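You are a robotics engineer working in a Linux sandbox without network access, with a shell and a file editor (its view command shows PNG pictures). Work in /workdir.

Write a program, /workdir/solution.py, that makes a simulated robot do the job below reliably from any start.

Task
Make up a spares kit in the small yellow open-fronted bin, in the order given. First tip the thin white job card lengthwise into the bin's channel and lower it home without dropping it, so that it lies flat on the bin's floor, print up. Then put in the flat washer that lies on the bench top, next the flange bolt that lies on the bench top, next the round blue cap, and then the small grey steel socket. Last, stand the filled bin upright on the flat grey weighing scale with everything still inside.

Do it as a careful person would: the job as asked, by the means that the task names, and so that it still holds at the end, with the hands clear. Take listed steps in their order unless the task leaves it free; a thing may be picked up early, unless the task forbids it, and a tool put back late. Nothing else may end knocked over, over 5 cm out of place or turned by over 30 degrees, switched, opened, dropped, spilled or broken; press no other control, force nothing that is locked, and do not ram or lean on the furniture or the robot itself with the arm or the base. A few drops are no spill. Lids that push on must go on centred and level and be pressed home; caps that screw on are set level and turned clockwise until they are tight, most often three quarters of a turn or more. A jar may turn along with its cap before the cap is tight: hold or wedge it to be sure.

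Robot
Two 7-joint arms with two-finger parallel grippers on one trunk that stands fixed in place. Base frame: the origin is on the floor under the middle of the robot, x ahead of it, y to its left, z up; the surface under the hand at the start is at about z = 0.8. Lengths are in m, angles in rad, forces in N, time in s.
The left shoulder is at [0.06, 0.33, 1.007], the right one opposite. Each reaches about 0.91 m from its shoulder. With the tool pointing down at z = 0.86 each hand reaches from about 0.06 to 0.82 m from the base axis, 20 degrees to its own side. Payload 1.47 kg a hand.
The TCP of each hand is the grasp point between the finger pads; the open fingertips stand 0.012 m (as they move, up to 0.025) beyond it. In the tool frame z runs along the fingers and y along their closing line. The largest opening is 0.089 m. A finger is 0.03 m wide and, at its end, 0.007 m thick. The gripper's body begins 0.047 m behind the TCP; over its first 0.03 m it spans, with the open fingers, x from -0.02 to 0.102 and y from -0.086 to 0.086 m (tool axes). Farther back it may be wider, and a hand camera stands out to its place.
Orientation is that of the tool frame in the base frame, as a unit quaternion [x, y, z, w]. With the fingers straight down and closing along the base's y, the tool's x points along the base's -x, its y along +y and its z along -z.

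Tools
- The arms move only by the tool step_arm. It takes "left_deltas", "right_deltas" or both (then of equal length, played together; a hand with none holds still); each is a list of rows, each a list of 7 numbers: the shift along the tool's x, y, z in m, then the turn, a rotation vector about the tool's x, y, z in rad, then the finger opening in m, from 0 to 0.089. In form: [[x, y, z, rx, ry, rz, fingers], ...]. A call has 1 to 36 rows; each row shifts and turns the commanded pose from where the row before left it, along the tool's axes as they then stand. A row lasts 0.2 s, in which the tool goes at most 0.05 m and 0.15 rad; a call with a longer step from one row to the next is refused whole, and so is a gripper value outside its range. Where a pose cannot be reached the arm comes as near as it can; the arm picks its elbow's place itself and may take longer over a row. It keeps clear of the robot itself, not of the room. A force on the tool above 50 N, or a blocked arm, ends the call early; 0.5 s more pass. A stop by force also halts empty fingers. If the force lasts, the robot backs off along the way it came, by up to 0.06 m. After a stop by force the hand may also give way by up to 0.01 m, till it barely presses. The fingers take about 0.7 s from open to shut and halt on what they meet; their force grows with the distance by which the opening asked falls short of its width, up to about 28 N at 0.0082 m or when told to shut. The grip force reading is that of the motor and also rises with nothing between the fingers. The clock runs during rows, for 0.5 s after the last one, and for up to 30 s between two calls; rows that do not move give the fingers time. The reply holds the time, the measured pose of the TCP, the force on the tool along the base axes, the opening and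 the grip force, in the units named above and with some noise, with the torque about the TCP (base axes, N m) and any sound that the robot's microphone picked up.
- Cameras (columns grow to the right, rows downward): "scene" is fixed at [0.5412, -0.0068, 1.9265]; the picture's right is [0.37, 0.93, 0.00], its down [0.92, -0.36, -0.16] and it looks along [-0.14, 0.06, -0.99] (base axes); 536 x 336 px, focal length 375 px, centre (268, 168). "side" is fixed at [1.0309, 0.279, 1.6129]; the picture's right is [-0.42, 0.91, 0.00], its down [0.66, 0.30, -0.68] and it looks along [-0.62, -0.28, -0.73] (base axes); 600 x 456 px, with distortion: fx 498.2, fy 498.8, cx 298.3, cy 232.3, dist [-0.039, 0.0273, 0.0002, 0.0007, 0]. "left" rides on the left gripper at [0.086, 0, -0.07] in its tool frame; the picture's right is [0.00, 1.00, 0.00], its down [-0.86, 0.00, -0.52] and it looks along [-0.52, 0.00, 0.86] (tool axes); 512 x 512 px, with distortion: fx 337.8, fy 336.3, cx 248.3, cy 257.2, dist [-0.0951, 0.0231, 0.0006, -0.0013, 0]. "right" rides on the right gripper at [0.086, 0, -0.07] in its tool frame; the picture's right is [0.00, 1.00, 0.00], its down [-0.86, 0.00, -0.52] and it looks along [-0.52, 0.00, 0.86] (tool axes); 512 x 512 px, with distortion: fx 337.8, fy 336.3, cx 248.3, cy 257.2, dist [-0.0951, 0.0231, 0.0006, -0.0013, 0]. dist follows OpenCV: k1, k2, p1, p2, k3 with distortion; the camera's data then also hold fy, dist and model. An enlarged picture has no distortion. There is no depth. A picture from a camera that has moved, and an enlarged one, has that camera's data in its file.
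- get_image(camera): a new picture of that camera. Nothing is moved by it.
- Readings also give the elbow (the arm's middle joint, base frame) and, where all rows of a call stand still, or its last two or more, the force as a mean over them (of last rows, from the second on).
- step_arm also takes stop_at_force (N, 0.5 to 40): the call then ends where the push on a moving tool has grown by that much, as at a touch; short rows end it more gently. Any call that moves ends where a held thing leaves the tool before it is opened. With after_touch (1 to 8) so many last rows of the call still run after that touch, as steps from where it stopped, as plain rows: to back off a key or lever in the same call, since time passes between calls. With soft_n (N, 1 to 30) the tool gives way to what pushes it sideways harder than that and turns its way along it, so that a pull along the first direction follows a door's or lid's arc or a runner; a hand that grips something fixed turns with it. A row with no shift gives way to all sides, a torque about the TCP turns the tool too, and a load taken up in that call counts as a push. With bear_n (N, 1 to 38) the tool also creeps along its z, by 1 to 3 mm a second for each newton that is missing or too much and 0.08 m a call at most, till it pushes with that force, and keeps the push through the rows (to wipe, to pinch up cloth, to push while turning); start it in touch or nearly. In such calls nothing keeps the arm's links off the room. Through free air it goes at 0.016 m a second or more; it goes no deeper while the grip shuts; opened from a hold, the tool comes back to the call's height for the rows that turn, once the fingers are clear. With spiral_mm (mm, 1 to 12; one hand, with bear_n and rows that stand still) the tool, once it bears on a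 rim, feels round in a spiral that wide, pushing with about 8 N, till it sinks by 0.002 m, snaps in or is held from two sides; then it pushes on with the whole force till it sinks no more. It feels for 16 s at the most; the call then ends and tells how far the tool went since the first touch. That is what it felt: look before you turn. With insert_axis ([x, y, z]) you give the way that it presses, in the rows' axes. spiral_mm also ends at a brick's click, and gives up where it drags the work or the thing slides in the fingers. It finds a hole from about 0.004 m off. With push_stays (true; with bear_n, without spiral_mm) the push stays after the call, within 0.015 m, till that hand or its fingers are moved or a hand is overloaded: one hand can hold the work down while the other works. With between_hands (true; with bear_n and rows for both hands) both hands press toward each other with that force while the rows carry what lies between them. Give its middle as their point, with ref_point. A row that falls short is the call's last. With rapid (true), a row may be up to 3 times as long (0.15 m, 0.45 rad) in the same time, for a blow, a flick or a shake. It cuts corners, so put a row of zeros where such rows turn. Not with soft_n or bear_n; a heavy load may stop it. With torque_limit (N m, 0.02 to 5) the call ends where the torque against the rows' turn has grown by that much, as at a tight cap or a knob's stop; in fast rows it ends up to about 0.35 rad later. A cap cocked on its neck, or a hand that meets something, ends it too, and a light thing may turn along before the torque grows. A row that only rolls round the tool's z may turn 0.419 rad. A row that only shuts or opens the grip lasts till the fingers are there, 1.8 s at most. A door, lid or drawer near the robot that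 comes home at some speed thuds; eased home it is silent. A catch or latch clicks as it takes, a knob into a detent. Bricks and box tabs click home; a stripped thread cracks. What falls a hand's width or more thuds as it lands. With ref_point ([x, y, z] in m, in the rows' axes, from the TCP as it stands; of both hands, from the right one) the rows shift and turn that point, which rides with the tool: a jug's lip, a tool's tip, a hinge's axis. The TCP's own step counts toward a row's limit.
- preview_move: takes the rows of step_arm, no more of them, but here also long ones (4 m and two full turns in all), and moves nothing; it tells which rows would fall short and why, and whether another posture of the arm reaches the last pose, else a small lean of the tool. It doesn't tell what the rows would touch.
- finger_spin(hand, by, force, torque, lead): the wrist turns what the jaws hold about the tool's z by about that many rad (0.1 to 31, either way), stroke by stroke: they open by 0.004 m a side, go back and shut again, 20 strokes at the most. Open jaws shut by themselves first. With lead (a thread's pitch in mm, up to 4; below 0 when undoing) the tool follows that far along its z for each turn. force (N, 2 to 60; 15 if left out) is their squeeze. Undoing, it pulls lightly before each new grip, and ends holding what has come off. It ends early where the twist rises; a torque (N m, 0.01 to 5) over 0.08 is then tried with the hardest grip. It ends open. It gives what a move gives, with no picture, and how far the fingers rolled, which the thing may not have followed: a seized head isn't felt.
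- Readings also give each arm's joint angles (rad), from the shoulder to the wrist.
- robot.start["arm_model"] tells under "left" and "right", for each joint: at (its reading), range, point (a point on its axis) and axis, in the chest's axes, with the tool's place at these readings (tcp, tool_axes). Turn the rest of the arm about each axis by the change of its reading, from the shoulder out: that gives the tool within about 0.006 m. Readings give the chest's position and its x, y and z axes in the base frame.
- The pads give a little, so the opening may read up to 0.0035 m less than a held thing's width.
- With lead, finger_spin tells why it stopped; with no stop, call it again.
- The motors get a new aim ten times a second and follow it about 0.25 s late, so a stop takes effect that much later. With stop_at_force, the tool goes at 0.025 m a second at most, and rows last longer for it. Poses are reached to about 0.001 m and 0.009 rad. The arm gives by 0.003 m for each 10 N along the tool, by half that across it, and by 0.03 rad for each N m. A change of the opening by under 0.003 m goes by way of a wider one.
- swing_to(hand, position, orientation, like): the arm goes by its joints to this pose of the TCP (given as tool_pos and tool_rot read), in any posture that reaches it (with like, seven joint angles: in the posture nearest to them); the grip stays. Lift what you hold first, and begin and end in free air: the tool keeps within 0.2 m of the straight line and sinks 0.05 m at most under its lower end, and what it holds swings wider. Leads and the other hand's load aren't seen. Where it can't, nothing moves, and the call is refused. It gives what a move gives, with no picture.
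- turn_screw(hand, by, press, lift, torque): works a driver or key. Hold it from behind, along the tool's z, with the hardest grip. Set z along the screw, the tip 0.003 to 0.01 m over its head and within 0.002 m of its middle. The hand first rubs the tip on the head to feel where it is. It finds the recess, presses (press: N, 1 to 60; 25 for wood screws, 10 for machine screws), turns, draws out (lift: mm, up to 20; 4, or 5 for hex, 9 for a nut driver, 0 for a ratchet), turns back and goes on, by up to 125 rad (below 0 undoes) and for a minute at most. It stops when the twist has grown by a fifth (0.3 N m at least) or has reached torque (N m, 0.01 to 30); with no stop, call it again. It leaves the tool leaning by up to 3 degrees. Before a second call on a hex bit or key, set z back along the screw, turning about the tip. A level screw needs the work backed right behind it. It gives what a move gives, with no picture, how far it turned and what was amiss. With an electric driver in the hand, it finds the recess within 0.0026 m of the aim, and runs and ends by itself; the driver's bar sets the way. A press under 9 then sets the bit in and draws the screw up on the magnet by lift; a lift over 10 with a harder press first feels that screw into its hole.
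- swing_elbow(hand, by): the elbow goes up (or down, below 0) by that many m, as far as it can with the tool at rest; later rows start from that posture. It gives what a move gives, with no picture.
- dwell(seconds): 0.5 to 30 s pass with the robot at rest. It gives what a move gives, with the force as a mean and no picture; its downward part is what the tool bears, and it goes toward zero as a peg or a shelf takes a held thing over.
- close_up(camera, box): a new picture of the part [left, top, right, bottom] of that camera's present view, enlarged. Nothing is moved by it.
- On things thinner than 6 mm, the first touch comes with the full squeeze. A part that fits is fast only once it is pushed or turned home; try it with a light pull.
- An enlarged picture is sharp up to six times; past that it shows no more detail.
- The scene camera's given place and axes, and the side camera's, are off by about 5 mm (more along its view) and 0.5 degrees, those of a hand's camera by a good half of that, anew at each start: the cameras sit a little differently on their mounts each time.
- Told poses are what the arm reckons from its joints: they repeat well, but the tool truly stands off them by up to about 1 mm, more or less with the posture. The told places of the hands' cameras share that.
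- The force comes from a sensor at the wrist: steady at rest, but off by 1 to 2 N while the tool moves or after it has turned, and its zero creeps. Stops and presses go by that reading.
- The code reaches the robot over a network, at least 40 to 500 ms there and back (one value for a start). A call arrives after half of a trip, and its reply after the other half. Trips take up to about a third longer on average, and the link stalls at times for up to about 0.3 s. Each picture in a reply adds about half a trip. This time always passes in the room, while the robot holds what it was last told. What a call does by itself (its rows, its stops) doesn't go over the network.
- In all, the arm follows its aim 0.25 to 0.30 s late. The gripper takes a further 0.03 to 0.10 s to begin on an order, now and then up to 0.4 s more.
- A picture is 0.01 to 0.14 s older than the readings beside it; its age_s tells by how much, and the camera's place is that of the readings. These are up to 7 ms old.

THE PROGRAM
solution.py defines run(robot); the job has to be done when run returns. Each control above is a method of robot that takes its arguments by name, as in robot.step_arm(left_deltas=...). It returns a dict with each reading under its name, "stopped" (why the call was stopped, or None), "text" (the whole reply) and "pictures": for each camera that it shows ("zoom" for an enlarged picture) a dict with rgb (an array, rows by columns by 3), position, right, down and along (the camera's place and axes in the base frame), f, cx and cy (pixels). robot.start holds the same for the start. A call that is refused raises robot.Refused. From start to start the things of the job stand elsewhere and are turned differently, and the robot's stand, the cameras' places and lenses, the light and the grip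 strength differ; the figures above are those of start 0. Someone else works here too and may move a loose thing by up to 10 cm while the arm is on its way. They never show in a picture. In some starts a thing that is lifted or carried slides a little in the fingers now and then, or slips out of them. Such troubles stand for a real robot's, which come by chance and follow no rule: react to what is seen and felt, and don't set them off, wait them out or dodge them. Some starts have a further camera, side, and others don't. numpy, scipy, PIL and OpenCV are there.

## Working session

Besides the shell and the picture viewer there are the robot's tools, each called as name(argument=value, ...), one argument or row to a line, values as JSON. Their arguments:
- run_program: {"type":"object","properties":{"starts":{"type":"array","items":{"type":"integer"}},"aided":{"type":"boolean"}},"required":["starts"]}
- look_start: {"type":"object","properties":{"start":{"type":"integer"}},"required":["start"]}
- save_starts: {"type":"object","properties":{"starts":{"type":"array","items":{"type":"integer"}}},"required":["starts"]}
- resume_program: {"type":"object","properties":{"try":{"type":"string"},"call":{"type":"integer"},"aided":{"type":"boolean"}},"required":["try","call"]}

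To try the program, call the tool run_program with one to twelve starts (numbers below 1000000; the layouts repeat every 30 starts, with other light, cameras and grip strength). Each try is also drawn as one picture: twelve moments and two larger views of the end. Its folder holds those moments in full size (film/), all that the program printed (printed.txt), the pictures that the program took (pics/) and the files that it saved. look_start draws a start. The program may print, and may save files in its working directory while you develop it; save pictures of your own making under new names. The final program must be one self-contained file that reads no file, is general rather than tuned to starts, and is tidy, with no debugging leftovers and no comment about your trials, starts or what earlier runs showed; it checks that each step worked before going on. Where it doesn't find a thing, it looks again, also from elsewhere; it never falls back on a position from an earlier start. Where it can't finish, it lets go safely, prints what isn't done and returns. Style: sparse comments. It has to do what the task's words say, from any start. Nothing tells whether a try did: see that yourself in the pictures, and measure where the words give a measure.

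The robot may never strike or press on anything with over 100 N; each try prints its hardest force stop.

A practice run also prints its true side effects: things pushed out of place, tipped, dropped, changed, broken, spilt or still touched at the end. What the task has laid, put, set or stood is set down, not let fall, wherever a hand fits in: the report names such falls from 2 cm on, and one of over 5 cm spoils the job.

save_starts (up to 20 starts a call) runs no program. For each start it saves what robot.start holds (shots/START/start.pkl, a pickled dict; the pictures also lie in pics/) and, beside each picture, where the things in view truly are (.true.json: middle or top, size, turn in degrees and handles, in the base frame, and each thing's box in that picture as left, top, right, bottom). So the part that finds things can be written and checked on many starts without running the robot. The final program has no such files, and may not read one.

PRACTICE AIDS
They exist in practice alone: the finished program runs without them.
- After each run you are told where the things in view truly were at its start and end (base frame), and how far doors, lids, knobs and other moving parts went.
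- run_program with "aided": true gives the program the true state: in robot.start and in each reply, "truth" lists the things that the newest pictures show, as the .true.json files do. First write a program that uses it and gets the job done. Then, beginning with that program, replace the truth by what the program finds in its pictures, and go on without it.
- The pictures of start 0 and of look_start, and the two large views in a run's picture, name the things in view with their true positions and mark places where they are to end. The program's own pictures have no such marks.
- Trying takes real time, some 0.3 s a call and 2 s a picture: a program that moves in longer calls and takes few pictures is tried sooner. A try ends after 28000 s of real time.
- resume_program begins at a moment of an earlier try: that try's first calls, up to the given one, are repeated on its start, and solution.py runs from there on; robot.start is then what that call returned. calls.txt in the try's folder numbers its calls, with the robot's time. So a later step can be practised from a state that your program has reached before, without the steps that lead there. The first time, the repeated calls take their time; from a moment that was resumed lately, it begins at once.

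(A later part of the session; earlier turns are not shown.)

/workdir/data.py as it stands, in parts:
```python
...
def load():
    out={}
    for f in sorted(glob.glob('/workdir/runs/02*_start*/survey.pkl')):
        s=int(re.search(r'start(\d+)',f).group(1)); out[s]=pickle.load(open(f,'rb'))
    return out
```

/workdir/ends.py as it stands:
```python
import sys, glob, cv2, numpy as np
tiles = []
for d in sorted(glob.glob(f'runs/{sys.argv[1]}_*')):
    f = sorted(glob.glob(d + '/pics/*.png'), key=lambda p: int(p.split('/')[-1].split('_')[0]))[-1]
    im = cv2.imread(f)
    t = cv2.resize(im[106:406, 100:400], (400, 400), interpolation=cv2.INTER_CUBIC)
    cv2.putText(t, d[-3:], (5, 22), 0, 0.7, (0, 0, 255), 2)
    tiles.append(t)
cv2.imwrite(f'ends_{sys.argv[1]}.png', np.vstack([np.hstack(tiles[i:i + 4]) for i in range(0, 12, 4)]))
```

View /workdir/ends_059.png

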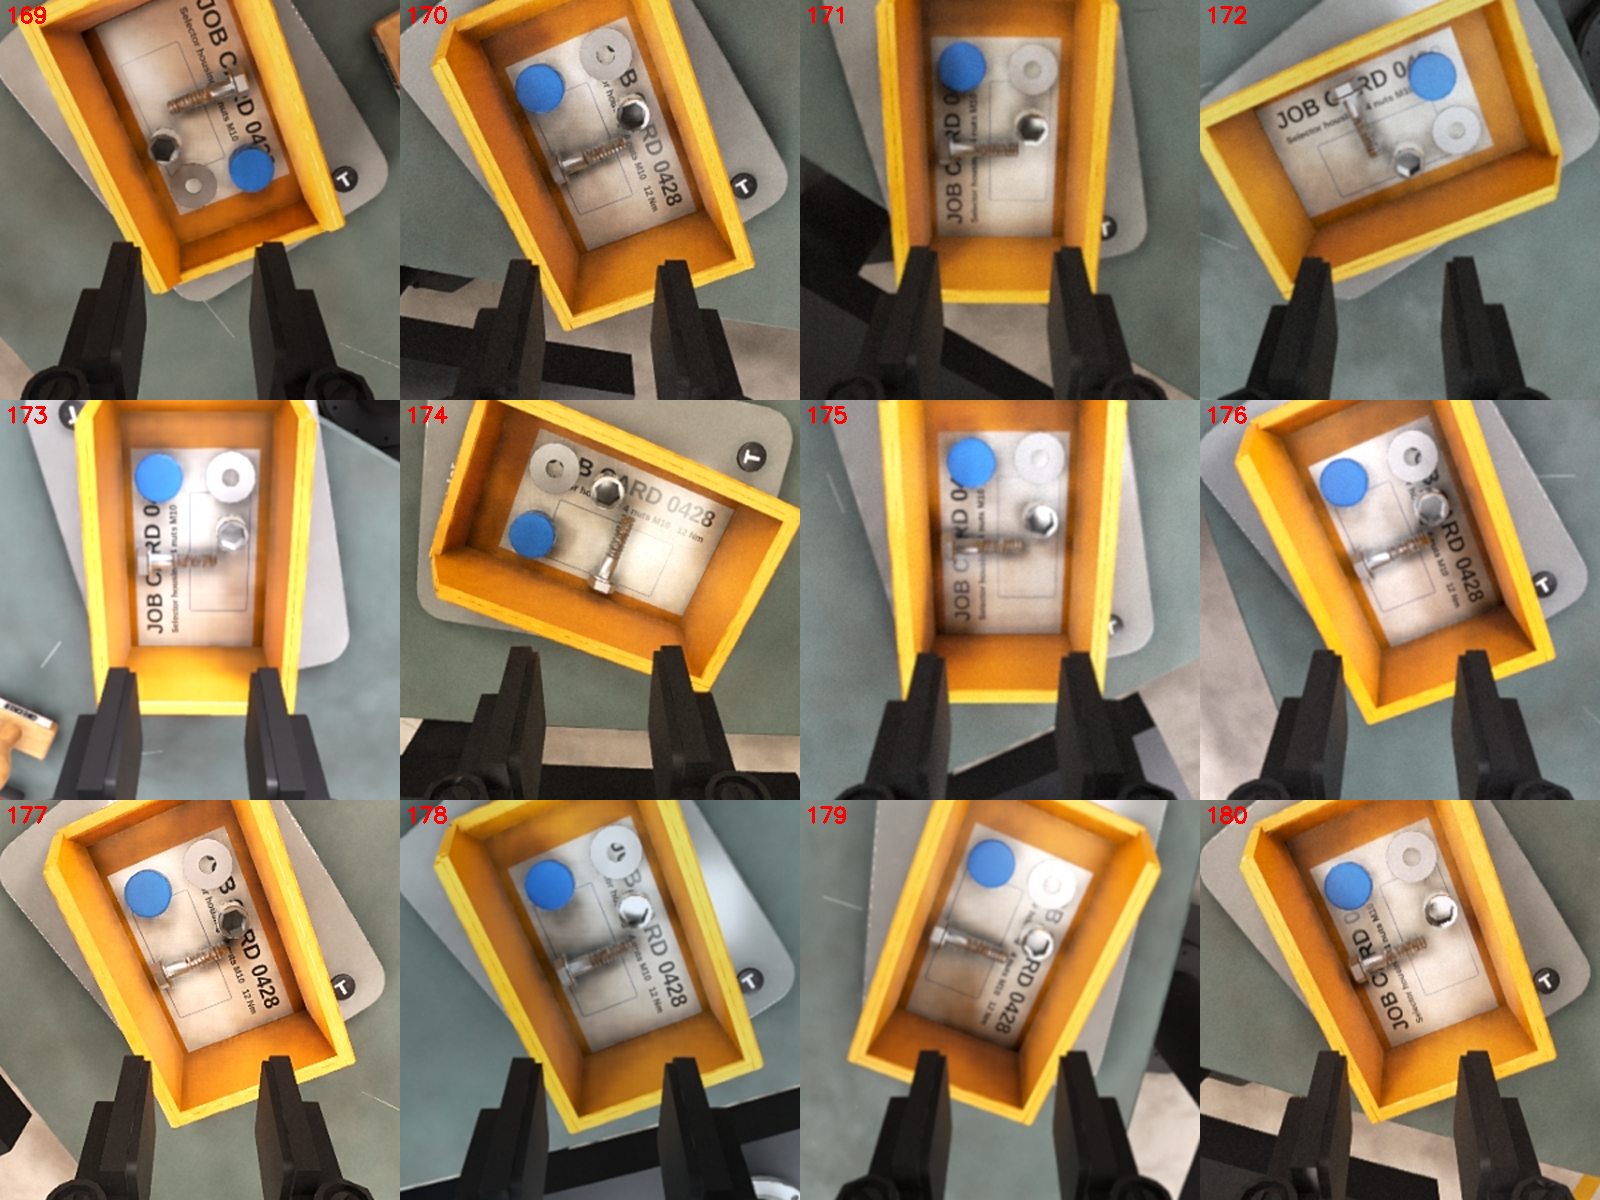

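run_program(
  starts=[181,182,183,184,185,186,187,188,189,190,191,192],
)

```text
start 181: the program ran to its end; ended at 689 s after 323 calls; force stops 0; side effects: none; picture: runs/060_start181/film.png
truly, at the start (base frame, m): job card middle [0.363, 0.317, 0.8], turned -70.0 degrees; small bolt bin top [0.441, 0.151, 0.804], turned -123.0 degrees; washer middle [0.601, 0.079, 0.801], turned -64.0 degrees; flange bolt middle [0.346, 0.027, 0.808], turned -80.0 degrees; new breather cap middle [0.489, 0.408, 0.808], turned -70.0 degrees; socket middle [0.64, 0.201, 0.814], turned -14.0 degrees; small bolt bin middle [0.439, 0.152, 0.837], turned -123.0 degrees; bench scale middle [0.465, -0.149, 0.809], turned 27.0 degrees; bench scale tare button middle [0.553, -0.2, 0.819], slid to -0.0 (shut 0.0, open 0.002); rubber stamp middle [0.63, -0.153, 0.839], turned -90.0 degrees
truly, at the end (base frame, m): job card middle [0.469, -0.162, 0.822], turned -75.0 degrees; small bolt bin top [0.466, -0.151, 0.822], turned -165.0 degrees; washer middle [0.478, -0.112, 0.823], turned 101.0 degrees; flange bolt middle [0.457, -0.169, 0.83], turned 105.0 degrees; new breather cap middle [0.438, -0.124, 0.83], turned -26.0 degrees; socket middle [0.484, -0.143, 0.836], turned 75.0 degrees; small bolt bin middle [0.466, -0.149, 0.855], turned -165.0 degrees; bench scale middle [0.465, -0.149, 0.809], turned 27.0 degrees
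truly, parts that move: bench scale tare button slides from 0 (shut) to 2 (open) mm: -0 at the start, -0 to -0 on the way, -0 at the end; nutrunner trigger slides from 0 (shut) to 4 (open) mm: -0 at the start, -0 to -0 on the way, -0 at the end; left bench drawer slides from 0 (shut) to 380 (open) mm: 0 at the start, 0 to 0 on the way, 0 at the end

start 182: the program ran to its end; ended at 475 s after 254 calls; force stops 0; side effects: none; picture: runs/060_start182/film.png
truly, at the start (base frame, m): job card middle [0.429, 0.51, 0.8], turned -14.0 degrees; small bolt bin top [0.532, 0.143, 0.804], turned -75.0 degrees; washer middle [0.445, 0.011, 0.801], turned 33.0 degrees; flange bolt middle [0.375, 0.115, 0.808], turned -64.0 degrees; new breather cap middle [0.331, 0.34, 0.808], turned -67.0 degrees; socket middle [0.561, 0.262, 0.814], turned -68.0 degrees; small bolt bin middle [0.53, 0.142, 0.837], turned -75.0 degrees; bench scale middle [0.423, -0.209, 0.809], turned 50.0 degrees; bench scale tare button middle [0.524, -0.222, 0.819], slid to -0.0 (shut 0.0, open 0.002); rubber stamp middle [0.63, -0.196, 0.839], turned -90.0 degrees; sponge middle [0.7, 0.0, 0.816]
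truly, at the end (base frame, m): job card middle [0.428, -0.221, 0.822], turned -53.0 degrees; small bolt bin top [0.423, -0.211, 0.822], turned -143.0 degrees; washer middle [0.415, -0.17, 0.823], turned 157.0 degrees; flange bolt middle [0.42, -0.232, 0.83], turned 127.0 degrees; new breather cap middle [0.386, -0.196, 0.83], turned -119.0 degrees; socket middle [0.437, -0.195, 0.836], turned -123.0 degrees; small bolt bin middle [0.422, -0.21, 0.855], turned -143.0 degrees; bench scale middle [0.423, -0.209, 0.809], turned 50.0 degrees
truly, parts that move: bench scale tare button slides from 0 (shut) to 2 (open) mm: -0 at the start, -0 to -0 on the way, -0 at the end; left bench drawer slides from 0 (shut) to 380 (open) mm: 0 at the start, 0 to 0 on the way, 0 at the end

start 183: the program ran to its end; ended at 590 s after 312 calls; force stops 0; side effects: none; picture: runs/060_start183/film.png
truly, at the start (base frame, m): job card middle [0.548, 0.384, 0.8], turned -110.0 degrees; small bolt bin top [0.62, 0.05, 0.804], turned 180.0 degrees; washer middle [0.527, 0.032, 0.801], turned 2.0 degrees; flange bolt middle [0.452, 0.11, 0.808], turned 127.0 degrees; new breather cap middle [0.52, 0.283, 0.808], turned 166.0 degrees; socket middle [0.529, 0.105, 0.814], turned 128.0 degrees; small bolt bin middle [0.62, 0.052, 0.837], turned 180.0 degrees; bench scale middle [0.464, -0.215, 0.809], turned 117.0 degrees; bench scale tare button middle [0.515, -0.127, 0.819], slid to -0.0 (shut 0.0, open 0.002)
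truly, at the end (base frame, m): job card middle [0.452, -0.217, 0.822], turned 15.0 degrees; small bolt bin top [0.461, -0.216, 0.822], turned 105.0 degrees; washer middle [0.503, -0.225, 0.823], turned -75.0 degrees; flange bolt middle [0.446, -0.208, 0.83], turned 15.0 degrees; new breather cap middle [0.492, -0.189, 0.83], turned -14.0 degrees; socket middle [0.471, -0.236, 0.836], turned 62.0 degrees; small bolt bin middle [0.463, -0.216, 0.855], turned 105.0 degrees; bench scale middle [0.464, -0.215, 0.809], turned 117.0 degrees
truly, parts that move: bench scale tare button slides from 0 (shut) to 2 (open) mm: -0 at the start, -0 to -0 on the way, -0 at the end; nutrunner trigger slides from 0 (shut) to 4 (open) mm: -0 at the start, -0 to -0 on the way, -0 at the end; left bench drawer slides from 0 (shut) to 380 (open) mm: 0 at the start, 0 to 0 on the way, 0 at the end
Trying again: the fingers missed the socket.

start 184: the program ran to its end; ended at 523 s after 263 calls; force stops 0; side effects: none; picture: runs/060_start184/film.png
truly, at the start (base frame, m): job card middle [0.473, 0.349, 0.8], turned -150.0 degrees; small bolt bin top [0.476, 0.025, 0.804], turned -4.0 degrees; washer middle [0.508, 0.235, 0.801], turned 40.0 degrees; flange bolt middle [0.391, 0.14, 0.808], turned 91.0 degrees; new breather cap middle [0.47, 0.18, 0.808], turned 163.0 degrees; socket middle [0.663, 0.45, 0.814], turned -128.0 degrees; small bolt bin middle [0.476, 0.023, 0.837], turned -4.0 degrees; bench scale middle [0.432, -0.209, 0.809], turned 165.0 degrees; bench scale tare button middle [0.402, -0.112, 0.819], slid to -0.0 (shut 0.0, open 0.002)
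truly, at the end (base frame, m): job card middle [0.437, -0.199, 0.822], turned -119.0 degrees; small bolt bin top [0.432, -0.208, 0.822], turned -29.0 degrees; washer middle [0.399, -0.232, 0.823], turned -29.0 degrees; flange bolt middle [0.45, -0.201, 0.83], turned -119.0 degrees; new breather cap middle [0.431, -0.248, 0.83], turned 27.0 degrees; socket middle [0.413, -0.201, 0.836], turned 51.0 degrees; small bolt bin middle [0.431, -0.21, 0.855], turned -29.0 degrees; bench scale middle [0.432, -0.209, 0.809], turned 165.0 degrees
truly, parts that move: bench scale tare button slides from 0 (shut) to 2 (open) mm: -0 at the start, -0 to -0 on the way, -0 at the end; nutrunner trigger slides from 0 (shut) to 4 (open) mm: -0 at the start, -0 to -0 on the way, -0 at the end; left bench drawer slides from 0 (shut) to 380 (open) mm: 0 at the start, 0 to 0 on the way, 0 at the end

start 185: the program ran to its end; ended at 674 s after 329 calls; force stops 0; side effects: none; picture: runs/060_start185/film.png
truly, at the start (base frame, m): job card middle [0.596, 0.353, 0.8], turned -126.0 degrees; small bolt bin top [0.642, 0.118, 0.804], turned 8.0 degrees; washer middle [0.531, -0.023, 0.801], turned 38.0 degrees; flange bolt middle [0.481, -0.115, 0.808], turned -61.0 degrees; new breather cap middle [0.553, 0.237, 0.808], turned 167.0 degrees; socket middle [0.509, 0.32, 0.814], turned -29.0 degrees; small bolt bin middle [0.642, 0.116, 0.837], turned 8.0 degrees; bench scale middle [0.512, -0.283, 0.809], turned 121.0 degrees; bench scale tare button middle [0.558, -0.192, 0.819], slid to -0.0 (shut 0.0, open 0.002)
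truly, at the end (base frame, m): job card middle [0.503, -0.285, 0.822], turned 17.0 degrees; small bolt bin top [0.513, -0.281, 0.822], turned 107.0 degrees; washer middle [0.551, -0.294, 0.823], turned -135.0 degrees; flange bolt middle [0.495, -0.273, 0.83], turned 17.0 degrees; new breather cap middle [0.54, -0.252, 0.83], turned -148.0 degrees; socket middle [0.522, -0.301, 0.836], turned -74.0 degrees; small bolt bin middle [0.515, -0.281, 0.855], turned 107.0 degrees; bench scale middle [0.512, -0.283, 0.809], turned 121.0 degrees
truly, parts that move: bench scale tare button slides from 0 (shut) to 2 (open) mm: -0 at the start, -0 to -0 on the way, -0 at the end; nutrunner trigger slides from 0 (shut) to 4 (open) mm: -0 at the start, -0 to -0 on the way, -0 at the end; left bench drawer slides from 0 (shut) to 380 (open) mm: 0 at the start, 0 to 0 on the way, 0 at the end

start 186: the program ran to its end; ended at 624 s after 303 calls; force stops 0; side effects: none; picture: runs/060_start186/film.png
truly, at the start (base frame, m): job card middle [0.637, 0.413, 0.8], turned -2.0 degrees; small bolt bin top [0.653, 0.13, 0.804], turned 70.0 degrees; washer middle [0.466, 0.07, 0.801], turned -103.0 degrees; flange bolt middle [0.43, 0.254, 0.808], turned -8.0 degrees; new breather cap middle [0.681, 0.232, 0.808], turned 69.0 degrees; socket middle [0.729, 0.535, 0.814], turned -158.0 degrees; small bolt bin middle [0.655, 0.129, 0.837], turned 70.0 degrees; bench scale middle [0.498, -0.268, 0.809], turned -15.0 degrees; rubber stamp middle [0.68, -0.146, 0.839], turned -90.0 degrees; bench scale tare button middle [0.529, -0.365, 0.819], slid to -0.0 (shut 0.0, open 0.002)
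truly, at the end (base frame, m): job card middle [0.494, -0.279, 0.822], turned -117.0 degrees; small bolt bin top [0.499, -0.269, 0.822], turned 153.0 degrees; washer middle [0.535, -0.246, 0.823], turned 33.0 degrees; flange bolt middle [0.481, -0.275, 0.83], turned 63.0 degrees; new breather cap middle [0.496, -0.227, 0.83], turned -32.0 degrees; socket middle [0.521, -0.276, 0.836], turned -88.0 degrees; small bolt bin middle [0.5, -0.267, 0.855], turned 153.0 degrees; bench scale middle [0.498, -0.268, 0.809], turned -15.0 degrees
truly, parts that move: bench scale tare button slides from 0 (shut) to 2 (open) mm: -0 at the start, -0 to -0 on the way, -0 at the end; nutrunner trigger slides from 0 (shut) to 4 (open) mm: -0 at the start, -0 to -0 on the way, -0 at the end; left bench drawer slides from 0 (shut) to 380 (open) mm: 0 at the start, 0 to 0 on the way, 0 at the end

start 187: the program ran to its end; ended at 503 s after 278 calls; force stops 0; side effects: none; picture: runs/060_start187/film.png
truly, at the start (base frame, m): job card middle [0.495, 0.413, 0.8], turned 79.0 degrees; small bolt bin top [0.551, 0.123, 0.804], turned -163.0 degrees; washer middle [0.418, 0.241, 0.801], turned -77.0 degrees; flange bolt middle [0.426, 0.154, 0.808], turned -160.0 degrees; new breather cap middle [0.664, 0.177, 0.808], turned -138.0 degrees; socket middle [0.68, 0.28, 0.814], turned -106.0 degrees; small bolt bin middle [0.55, 0.125, 0.837], turned -163.0 degrees; bench scale middle [0.419, -0.088, 0.809], turned 97.0 degrees; bench scale tare button middle [0.498, -0.023, 0.819], slid to -0.0 (shut 0.0, open 0.002)
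truly, at the end (base frame, m): job card middle [0.408, -0.086, 0.822], turned 173.0 degrees; small bolt bin top [0.418, -0.088, 0.822], turned 83.0 degrees; washer middle [0.452, -0.114, 0.823], turned 83.0 degrees; flange bolt middle [0.404, -0.077, 0.83], turned -7.0 degrees; new breather cap middle [0.455, -0.073, 0.83], turned 126.0 degrees; socket middle [0.418, -0.112, 0.836], turned 83.0 degrees; small bolt bin middle [0.42, -0.088, 0.855], turned 83.0 degrees; bench scale middle [0.419, -0.088, 0.809], turned 97.0 degrees
truly, parts that move: bench scale tare button slides from 0 (shut) to 2 (open) mm: -0 at the start, -0 to -0 on the way, -0 at the end; nutrunner trigger slides from 0 (shut) to 4 (open) mm: -0 at the start, -0 to -0 on the way, -0 at the end; left bench drawer slides from 0 (shut) to 380 (open) mm: 0 at the start, 0 to 0 on the way, 0 at the end

start 188: the program ran to its end; ended at 417 s after 231 calls; force stops 0; side effects: none; picture: runs/060_start188/film.png
truly, at the start (base frame, m): job card middle [0.395, 0.119, 0.8], turned 0.0 degrees; small bolt bin top [0.593, 0.038, 0.804], turned -163.0 degrees; washer middle [0.431, 0.01, 0.801], turned -152.0 degrees; flange bolt middle [0.418, -0.135, 0.808], turned 142.0 degrees; new breather cap middle [0.507, 0.212, 0.808], turned 26.0 degrees; socket middle [0.704, 0.145, 0.814], turned 148.0 degrees; small bolt bin middle [0.592, 0.04, 0.837], turned -163.0 degrees; bench scale middle [0.515, -0.3, 0.809], turned -74.0 degrees; bench scale tare button middle [0.448, -0.377, 0.819], slid to -0.0 (shut 0.0, open 0.002); rubber stamp middle [0.68, -0.269, 0.839], turned -90.0 degrees
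truly, at the end (base frame, m): job card middle [0.527, -0.299, 0.822], turned 3.0 degrees; small bolt bin top [0.517, -0.3, 0.822], turned -87.0 degrees; washer middle [0.481, -0.283, 0.823], turned -28.0 degrees; flange bolt middle [0.532, -0.311, 0.83], turned -177.0 degrees; new breather cap middle [0.484, -0.321, 0.83], turned 178.0 degrees; socket middle [0.514, -0.279, 0.836], turned -88.0 degrees; small bolt bin middle [0.515, -0.3, 0.855], turned -87.0 degrees; bench scale middle [0.515, -0.3, 0.809], turned -74.0 degrees; bench scale tare button middle [0.448, -0.377, 0.819], slid to -0.0 (shut 0.0, open 0.002)
truly, parts that move: bench scale tare button slides from 0 (shut) to 2 (open) mm: -0 at the start, -0 to -0 on the way, -0 at the end; left bench drawer slides from 0 (shut) to 380 (open) mm: 0 at the start, 0 to 0 on the way, 0 at the end

start 189: the program ran to its end; ended at 539 s after 286 calls; force stops 0; side effects: none; picture: runs/060_start189/film.png
truly, at the start (base frame, m): job card middle [0.464, 0.342, 0.8], turned -162.0 degrees; small bolt bin top [0.508, 0.065, 0.804], turned 112.0 degrees; washer middle [0.371, 0.186, 0.801], turned -96.0 degrees; flange bolt middle [0.484, -0.129, 0.808], turned -74.0 degrees; new breather cap middle [0.604, 0.184, 0.808], turned 22.0 degrees; socket middle [0.585, 0.281, 0.814], turned 66.0 degrees; small bolt bin middle [0.51, 0.066, 0.837], turned 112.0 degrees; bench scale middle [0.418, -0.348, 0.809], turned -158.0 degrees; bench scale tare button middle [0.335, -0.289, 0.819], slid to -0.0 (shut 0.0, open 0.002); rubber stamp middle [0.589, -0.3, 0.839], turned -90.0 degrees
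truly, at the end (base frame, m): job card middle [0.42, -0.36, 0.822], turned 99.0 degrees; small bolt bin top [0.418, -0.35, 0.822], turned -171.0 degrees; washer middle [0.433, -0.31, 0.823], turned -112.0 degrees; flange bolt middle [0.407, -0.366, 0.83], turned 99.0 degrees; new breather cap middle [0.394, -0.319, 0.83], turned 29.0 degrees; socket middle [0.439, -0.343, 0.836], turned 9.0 degrees; small bolt bin middle [0.418, -0.348, 0.855], turned -171.0 degrees; bench scale middle [0.418, -0.348, 0.809], turned -158.0 degrees
truly, parts that move: bench scale tare button slides from 0 (shut) to 2 (open) mm: -0 at the start, -0 to -0 on the way, -0 at the end; nutrunner trigger slides from 0 (shut) to 4 (open) mm: -0 at the start, -0 to -0 on the way, -0 at the end; left bench drawer slides from 0 (shut) to 380 (open) mm: 0 at the start, 0 to 0 on the way, 0 at the end

start 190: the program ran to its end; ended at 667 s after 309 calls; force stops 0; side effects: none; picture: runs/060_start190/film.png
truly, at the start (base frame, m): job card middle [0.375, 0.568, 0.8], turned -64.0 degrees; small bolt bin top [0.599, 0.24, 0.804], turned 173.0 degrees; washer middle [0.319, 0.315, 0.801], turned 74.0 degrees; flange bolt middle [0.296, 0.154, 0.808], turned 72.0 degrees; new breather cap middle [0.407, 0.312, 0.808], turned -60.0 degrees; socket middle [0.626, 0.374, 0.814], turned 34.0 degrees; small bolt bin middle [0.599, 0.242, 0.837], turned 173.0 degrees; bench scale middle [0.397, -0.058, 0.809], turned 88.0 degrees; bench scale tare button middle [0.485, -0.007, 0.819], slid to -0.0 (shut 0.0, open 0.002)
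truly, at the end (base frame, m): job card middle [0.408, -0.061, 0.822], turned -15.0 degrees; small bolt bin top [0.398, -0.059, 0.822], turned -105.0 degrees; washer middle [0.367, -0.03, 0.823], turned 76.0 degrees; flange bolt middle [0.408, -0.075, 0.83], turned 165.0 degrees; new breather cap middle [0.36, -0.068, 0.83], turned -77.0 degrees; socket middle [0.4, -0.037, 0.836], turned 14.0 degrees; small bolt bin middle [0.397, -0.058, 0.855], turned -105.0 degrees; bench scale middle [0.397, -0.058, 0.809], turned 88.0 degrees
truly, parts that move: bench scale tare button slides from 0 (shut) to 2 (open) mm: -0 at the start, -0 to -0 on the way, -0 at the end; nutrunner trigger slides from 0 (shut) to 4 (open) mm: -0 at the start, -0 to -0 on the way, -0 at the end; left bench drawer slides from 0 (shut) to 380 (open) mm: 0 at the start, 0 to 0 on the way, 0 at the end

start 191: the program ran to its end; ended at 630 s after 292 calls; force stops 0; side effects: none; picture: runs/060_start191/film.png
truly, at the start (base frame, m): job card middle [0.443, 0.349, 0.8], turned -162.0 degrees; small bolt bin top [0.607, 0.11, 0.804], turned -126.0 degrees; washer middle [0.265, 0.158, 0.801], turned 147.0 degrees; flange bolt middle [0.316, 0.212, 0.808], turned 82.0 degrees; new breather cap middle [0.372, 0.153, 0.808], turned -150.0 degrees; socket middle [0.484, 0.46, 0.814], turned 141.0 degrees; small bolt bin middle [0.605, 0.111, 0.837], turned -126.0 degrees; bench scale middle [0.451, -0.307, 0.809], turned -173.0 degrees; bench scale tare button middle [0.386, -0.228, 0.819], slid to -0.0 (shut 0.0, open 0.002); rubber stamp middle [0.58, -0.205, 0.839], turned -90.0 degrees
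truly, at the end (base frame, m): job card middle [0.453, -0.319, 0.822], turned 83.0 degrees; small bolt bin top [0.452, -0.308, 0.822], turned 173.0 degrees; washer middle [0.476, -0.274, 0.823], turned 113.0 degrees; flange bolt middle [0.438, -0.32, 0.83], turned 83.0 degrees; new breather cap middle [0.437, -0.271, 0.83], turned 97.0 degrees; socket middle [0.475, -0.306, 0.836], turned -7.0 degrees; small bolt bin middle [0.452, -0.306, 0.855], turned 173.0 degrees; bench scale middle [0.451, -0.307, 0.809], turned -173.0 degrees; main battery pack middle [0.67, -0.51, 1.112], turned -90.0 degrees
truly, parts that move: bench scale tare button slides from 0 (shut) to 2 (open) mm: -0 at the start, -0 to -0 on the way, -0 at the end; nutrunner trigger slides from 0 (shut) to 4 (open) mm: -0 at the start, -0 to -0 on the way, -0 at the end; left bench drawer slides from 0 (shut) to 380 (open) mm: 0 at the start, 0 to 0 on the way, 0 at the end

start 192: the program ran to its end; ended at 563 s after 311 calls; force stops 0; side effects: none; picture: runs/060_start192/film.png
truly, at the start (base frame, m): job card middle [0.519, 0.407, 0.8], turned 57.0 degrees; small bolt bin top [0.57, 0.0, 0.804], turned 180.0 degrees; washer middle [0.589, 0.154, 0.801], turned -83.0 degrees; flange bolt middle [0.326, 0.117, 0.808], turned -35.0 degrees; new breather cap middle [0.468, 0.075, 0.808], turned -179.0 degrees; socket middle [0.629, 0.235, 0.814], turned 106.0 degrees; small bolt bin middle [0.57, 0.002, 0.837], turned 180.0 degrees; bench scale middle [0.405, -0.351, 0.809], turned -85.0 degrees
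truly, at the end (base frame, m): job card middle [0.419, -0.353, 0.822], turned -7.0 degrees; small bolt bin top [0.408, -0.352, 0.822], turned -97.0 degrees; washer middle [0.377, -0.327, 0.823], turned 22.0 degrees; flange bolt middle [0.422, -0.367, 0.83], turned 173.0 degrees; new breather cap middle [0.372, -0.367, 0.83], turned -21.0 degrees; socket middle [0.409, -0.33, 0.836], turned -97.0 degrees; small bolt bin middle [0.406, -0.351, 0.855], turned -97.0 degrees; bench scale middle [0.405, -0.351, 0.809], turned -85.0 degrees; bench scale tare button middle [0.324, -0.413, 0.819], slid to -0.0 (shut 0.0, open 0.002)
truly, parts that move: bench scale tare button slides from 0 (shut) to 2 (open) mm: -0 at the start, -0 to -0 on the way, -0 at the end; left bench drawer slides from 0 (shut) to 380 (open) mm: 0 at the start, 0 to 0 on the way, 0 at the end; right bench drawer slides from 0 (shut) to 380 (open) mm: 0 at the start, 0 to 0 on the way, 0 at the end
```

```bash
cd /workdir; md5sum solution.py final_059.py; python3 ends.py 060
python3 - <<'EOF'
import glob, cv2, json, numpy as np
rows=[]
for d,p in (("runs/059_start170",(0.663,0.101,0.814)),("runs/060_start183",(0.529,0.105,0.814))):
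    fs=sorted(glob.glob(d+'/pics/*.png'), key=lambda p:int(p.split('/')[-1].split('_')[0]))[4:]
    tiles=[]
    for f in fs[len(fs)*6//10:]:
        c=json.load(open(f[:-3]+'json')); v=np.array(p)-c['position']
        z=v@c['along']
        if z<0.05 or z>0.4: continue
        u,w=c['cx']+c['f']*(v@c['right'])/z, c['cy']+c['f']*(v@c['down'])/z
        if abs(u-256)>130 or abs(w-256)>150: continue
        im=cv2.imread(f); cv2.drawMarker(im,(int(u),int(w)),(0,0,255),cv2.MARKER_CROSS,14,1)
        t=cv2.resize(im,(260,260)); cv2.putText(t,d[-3:]+' '+f.split('/')[-1][:3],(4,18),0,0.6,(0,0,255),2); tiles.append(t)
    tiles=tiles[-6:]; tiles+= [np.zeros((260,260,3),np.uint8)]*(6-len(tiles))
    rows.append(np.hstack(tiles))
cv2.imwrite('sock_miss.png',np.vstack(rows))
EOF
```

```text
72bcc4869b3e84dcced99702b4c5ead2  solution.py
72bcc4869b3e84dcced99702b4c5ead2  final_059.py
```

View /workdir/ends_060.png

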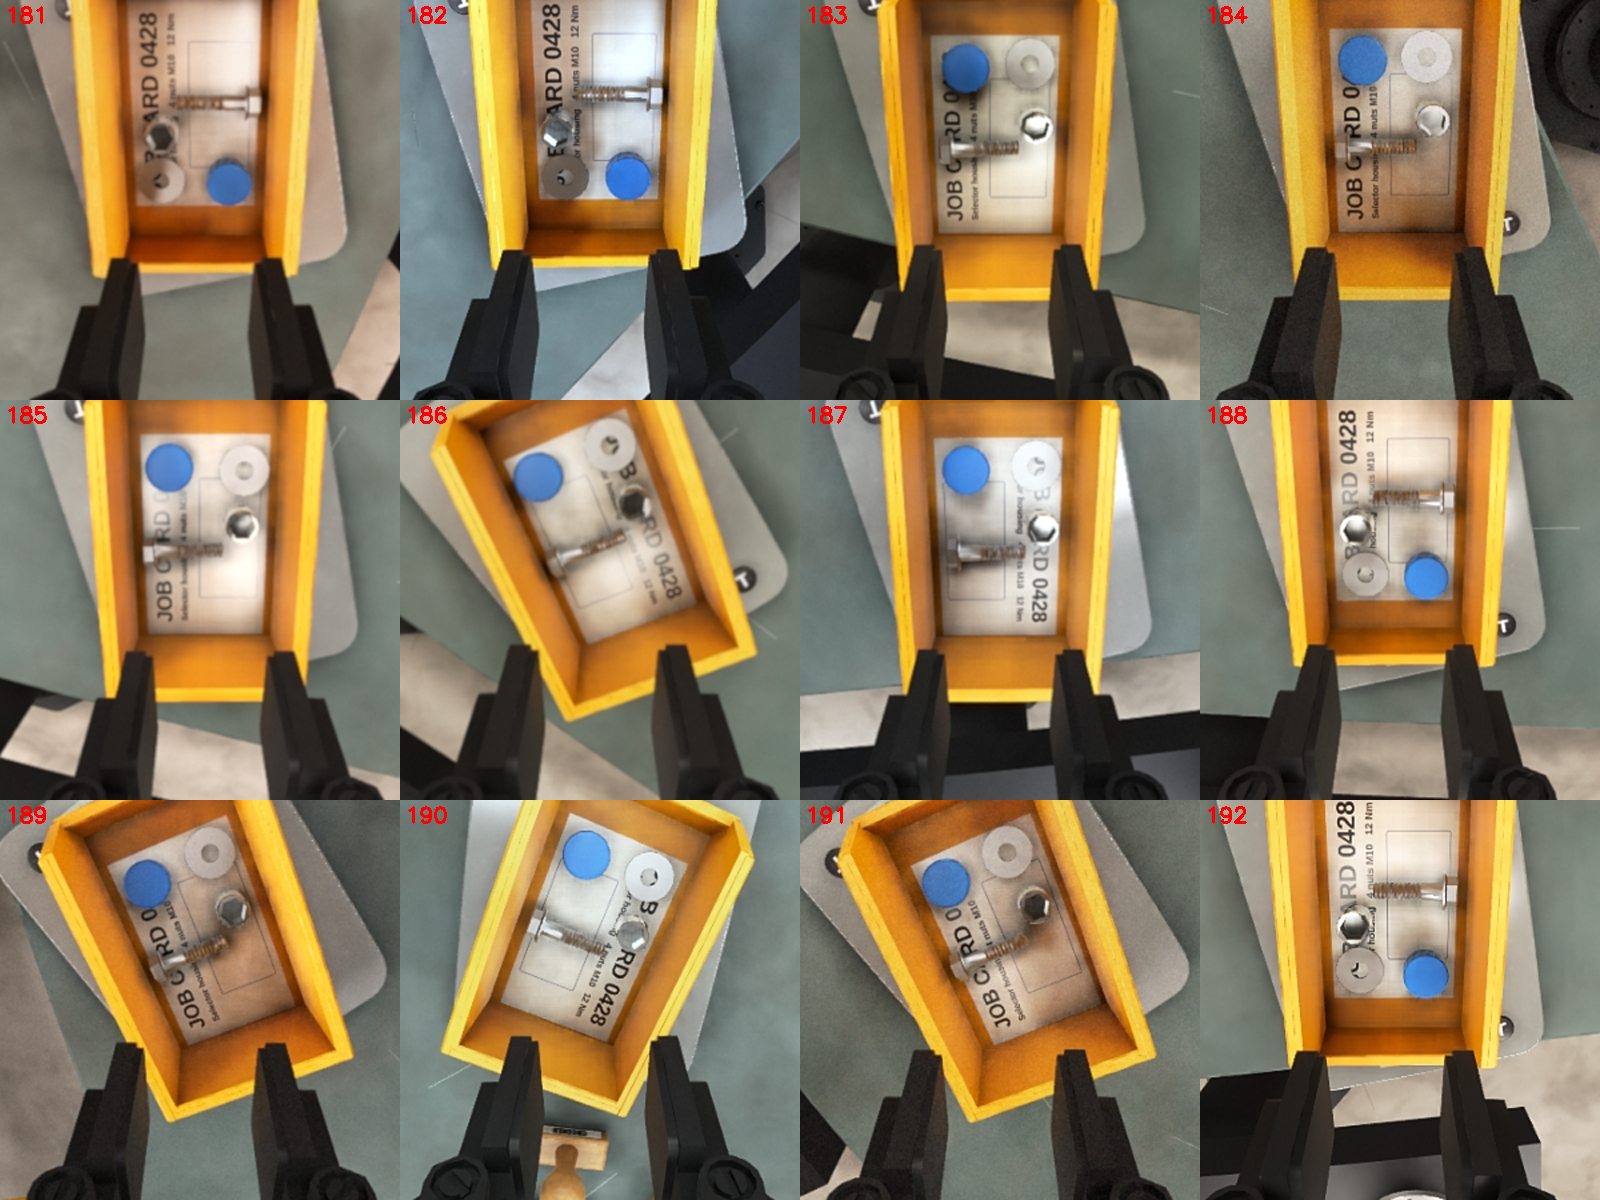

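View /workdir/sock_miss.png

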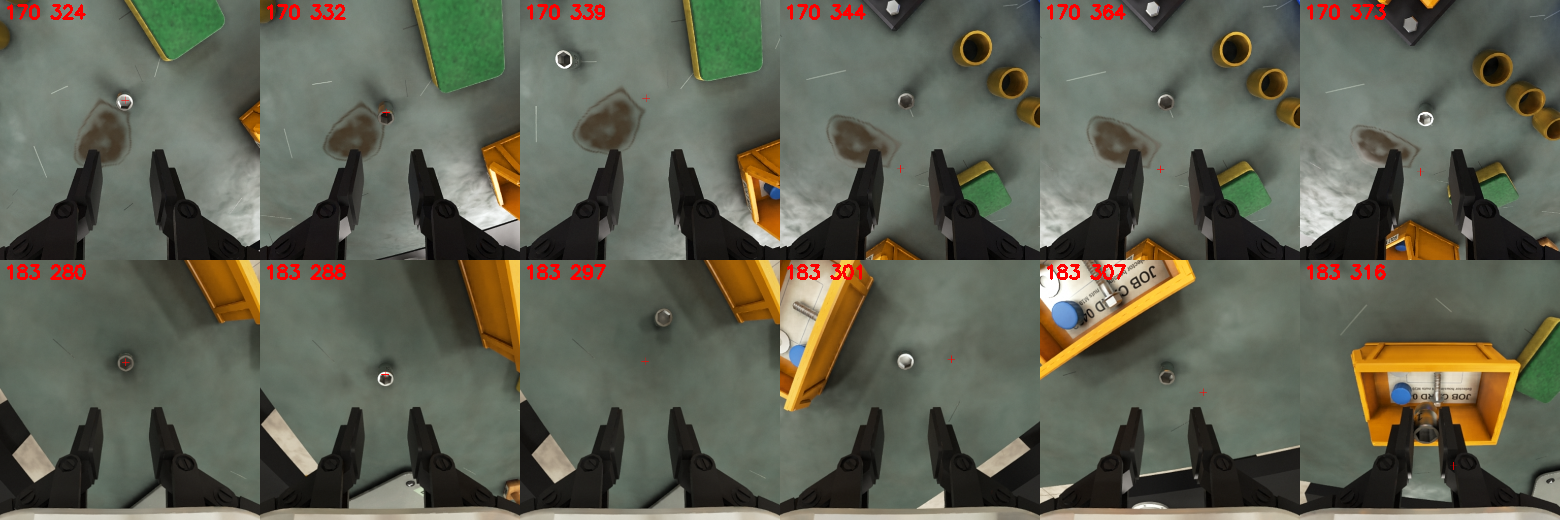

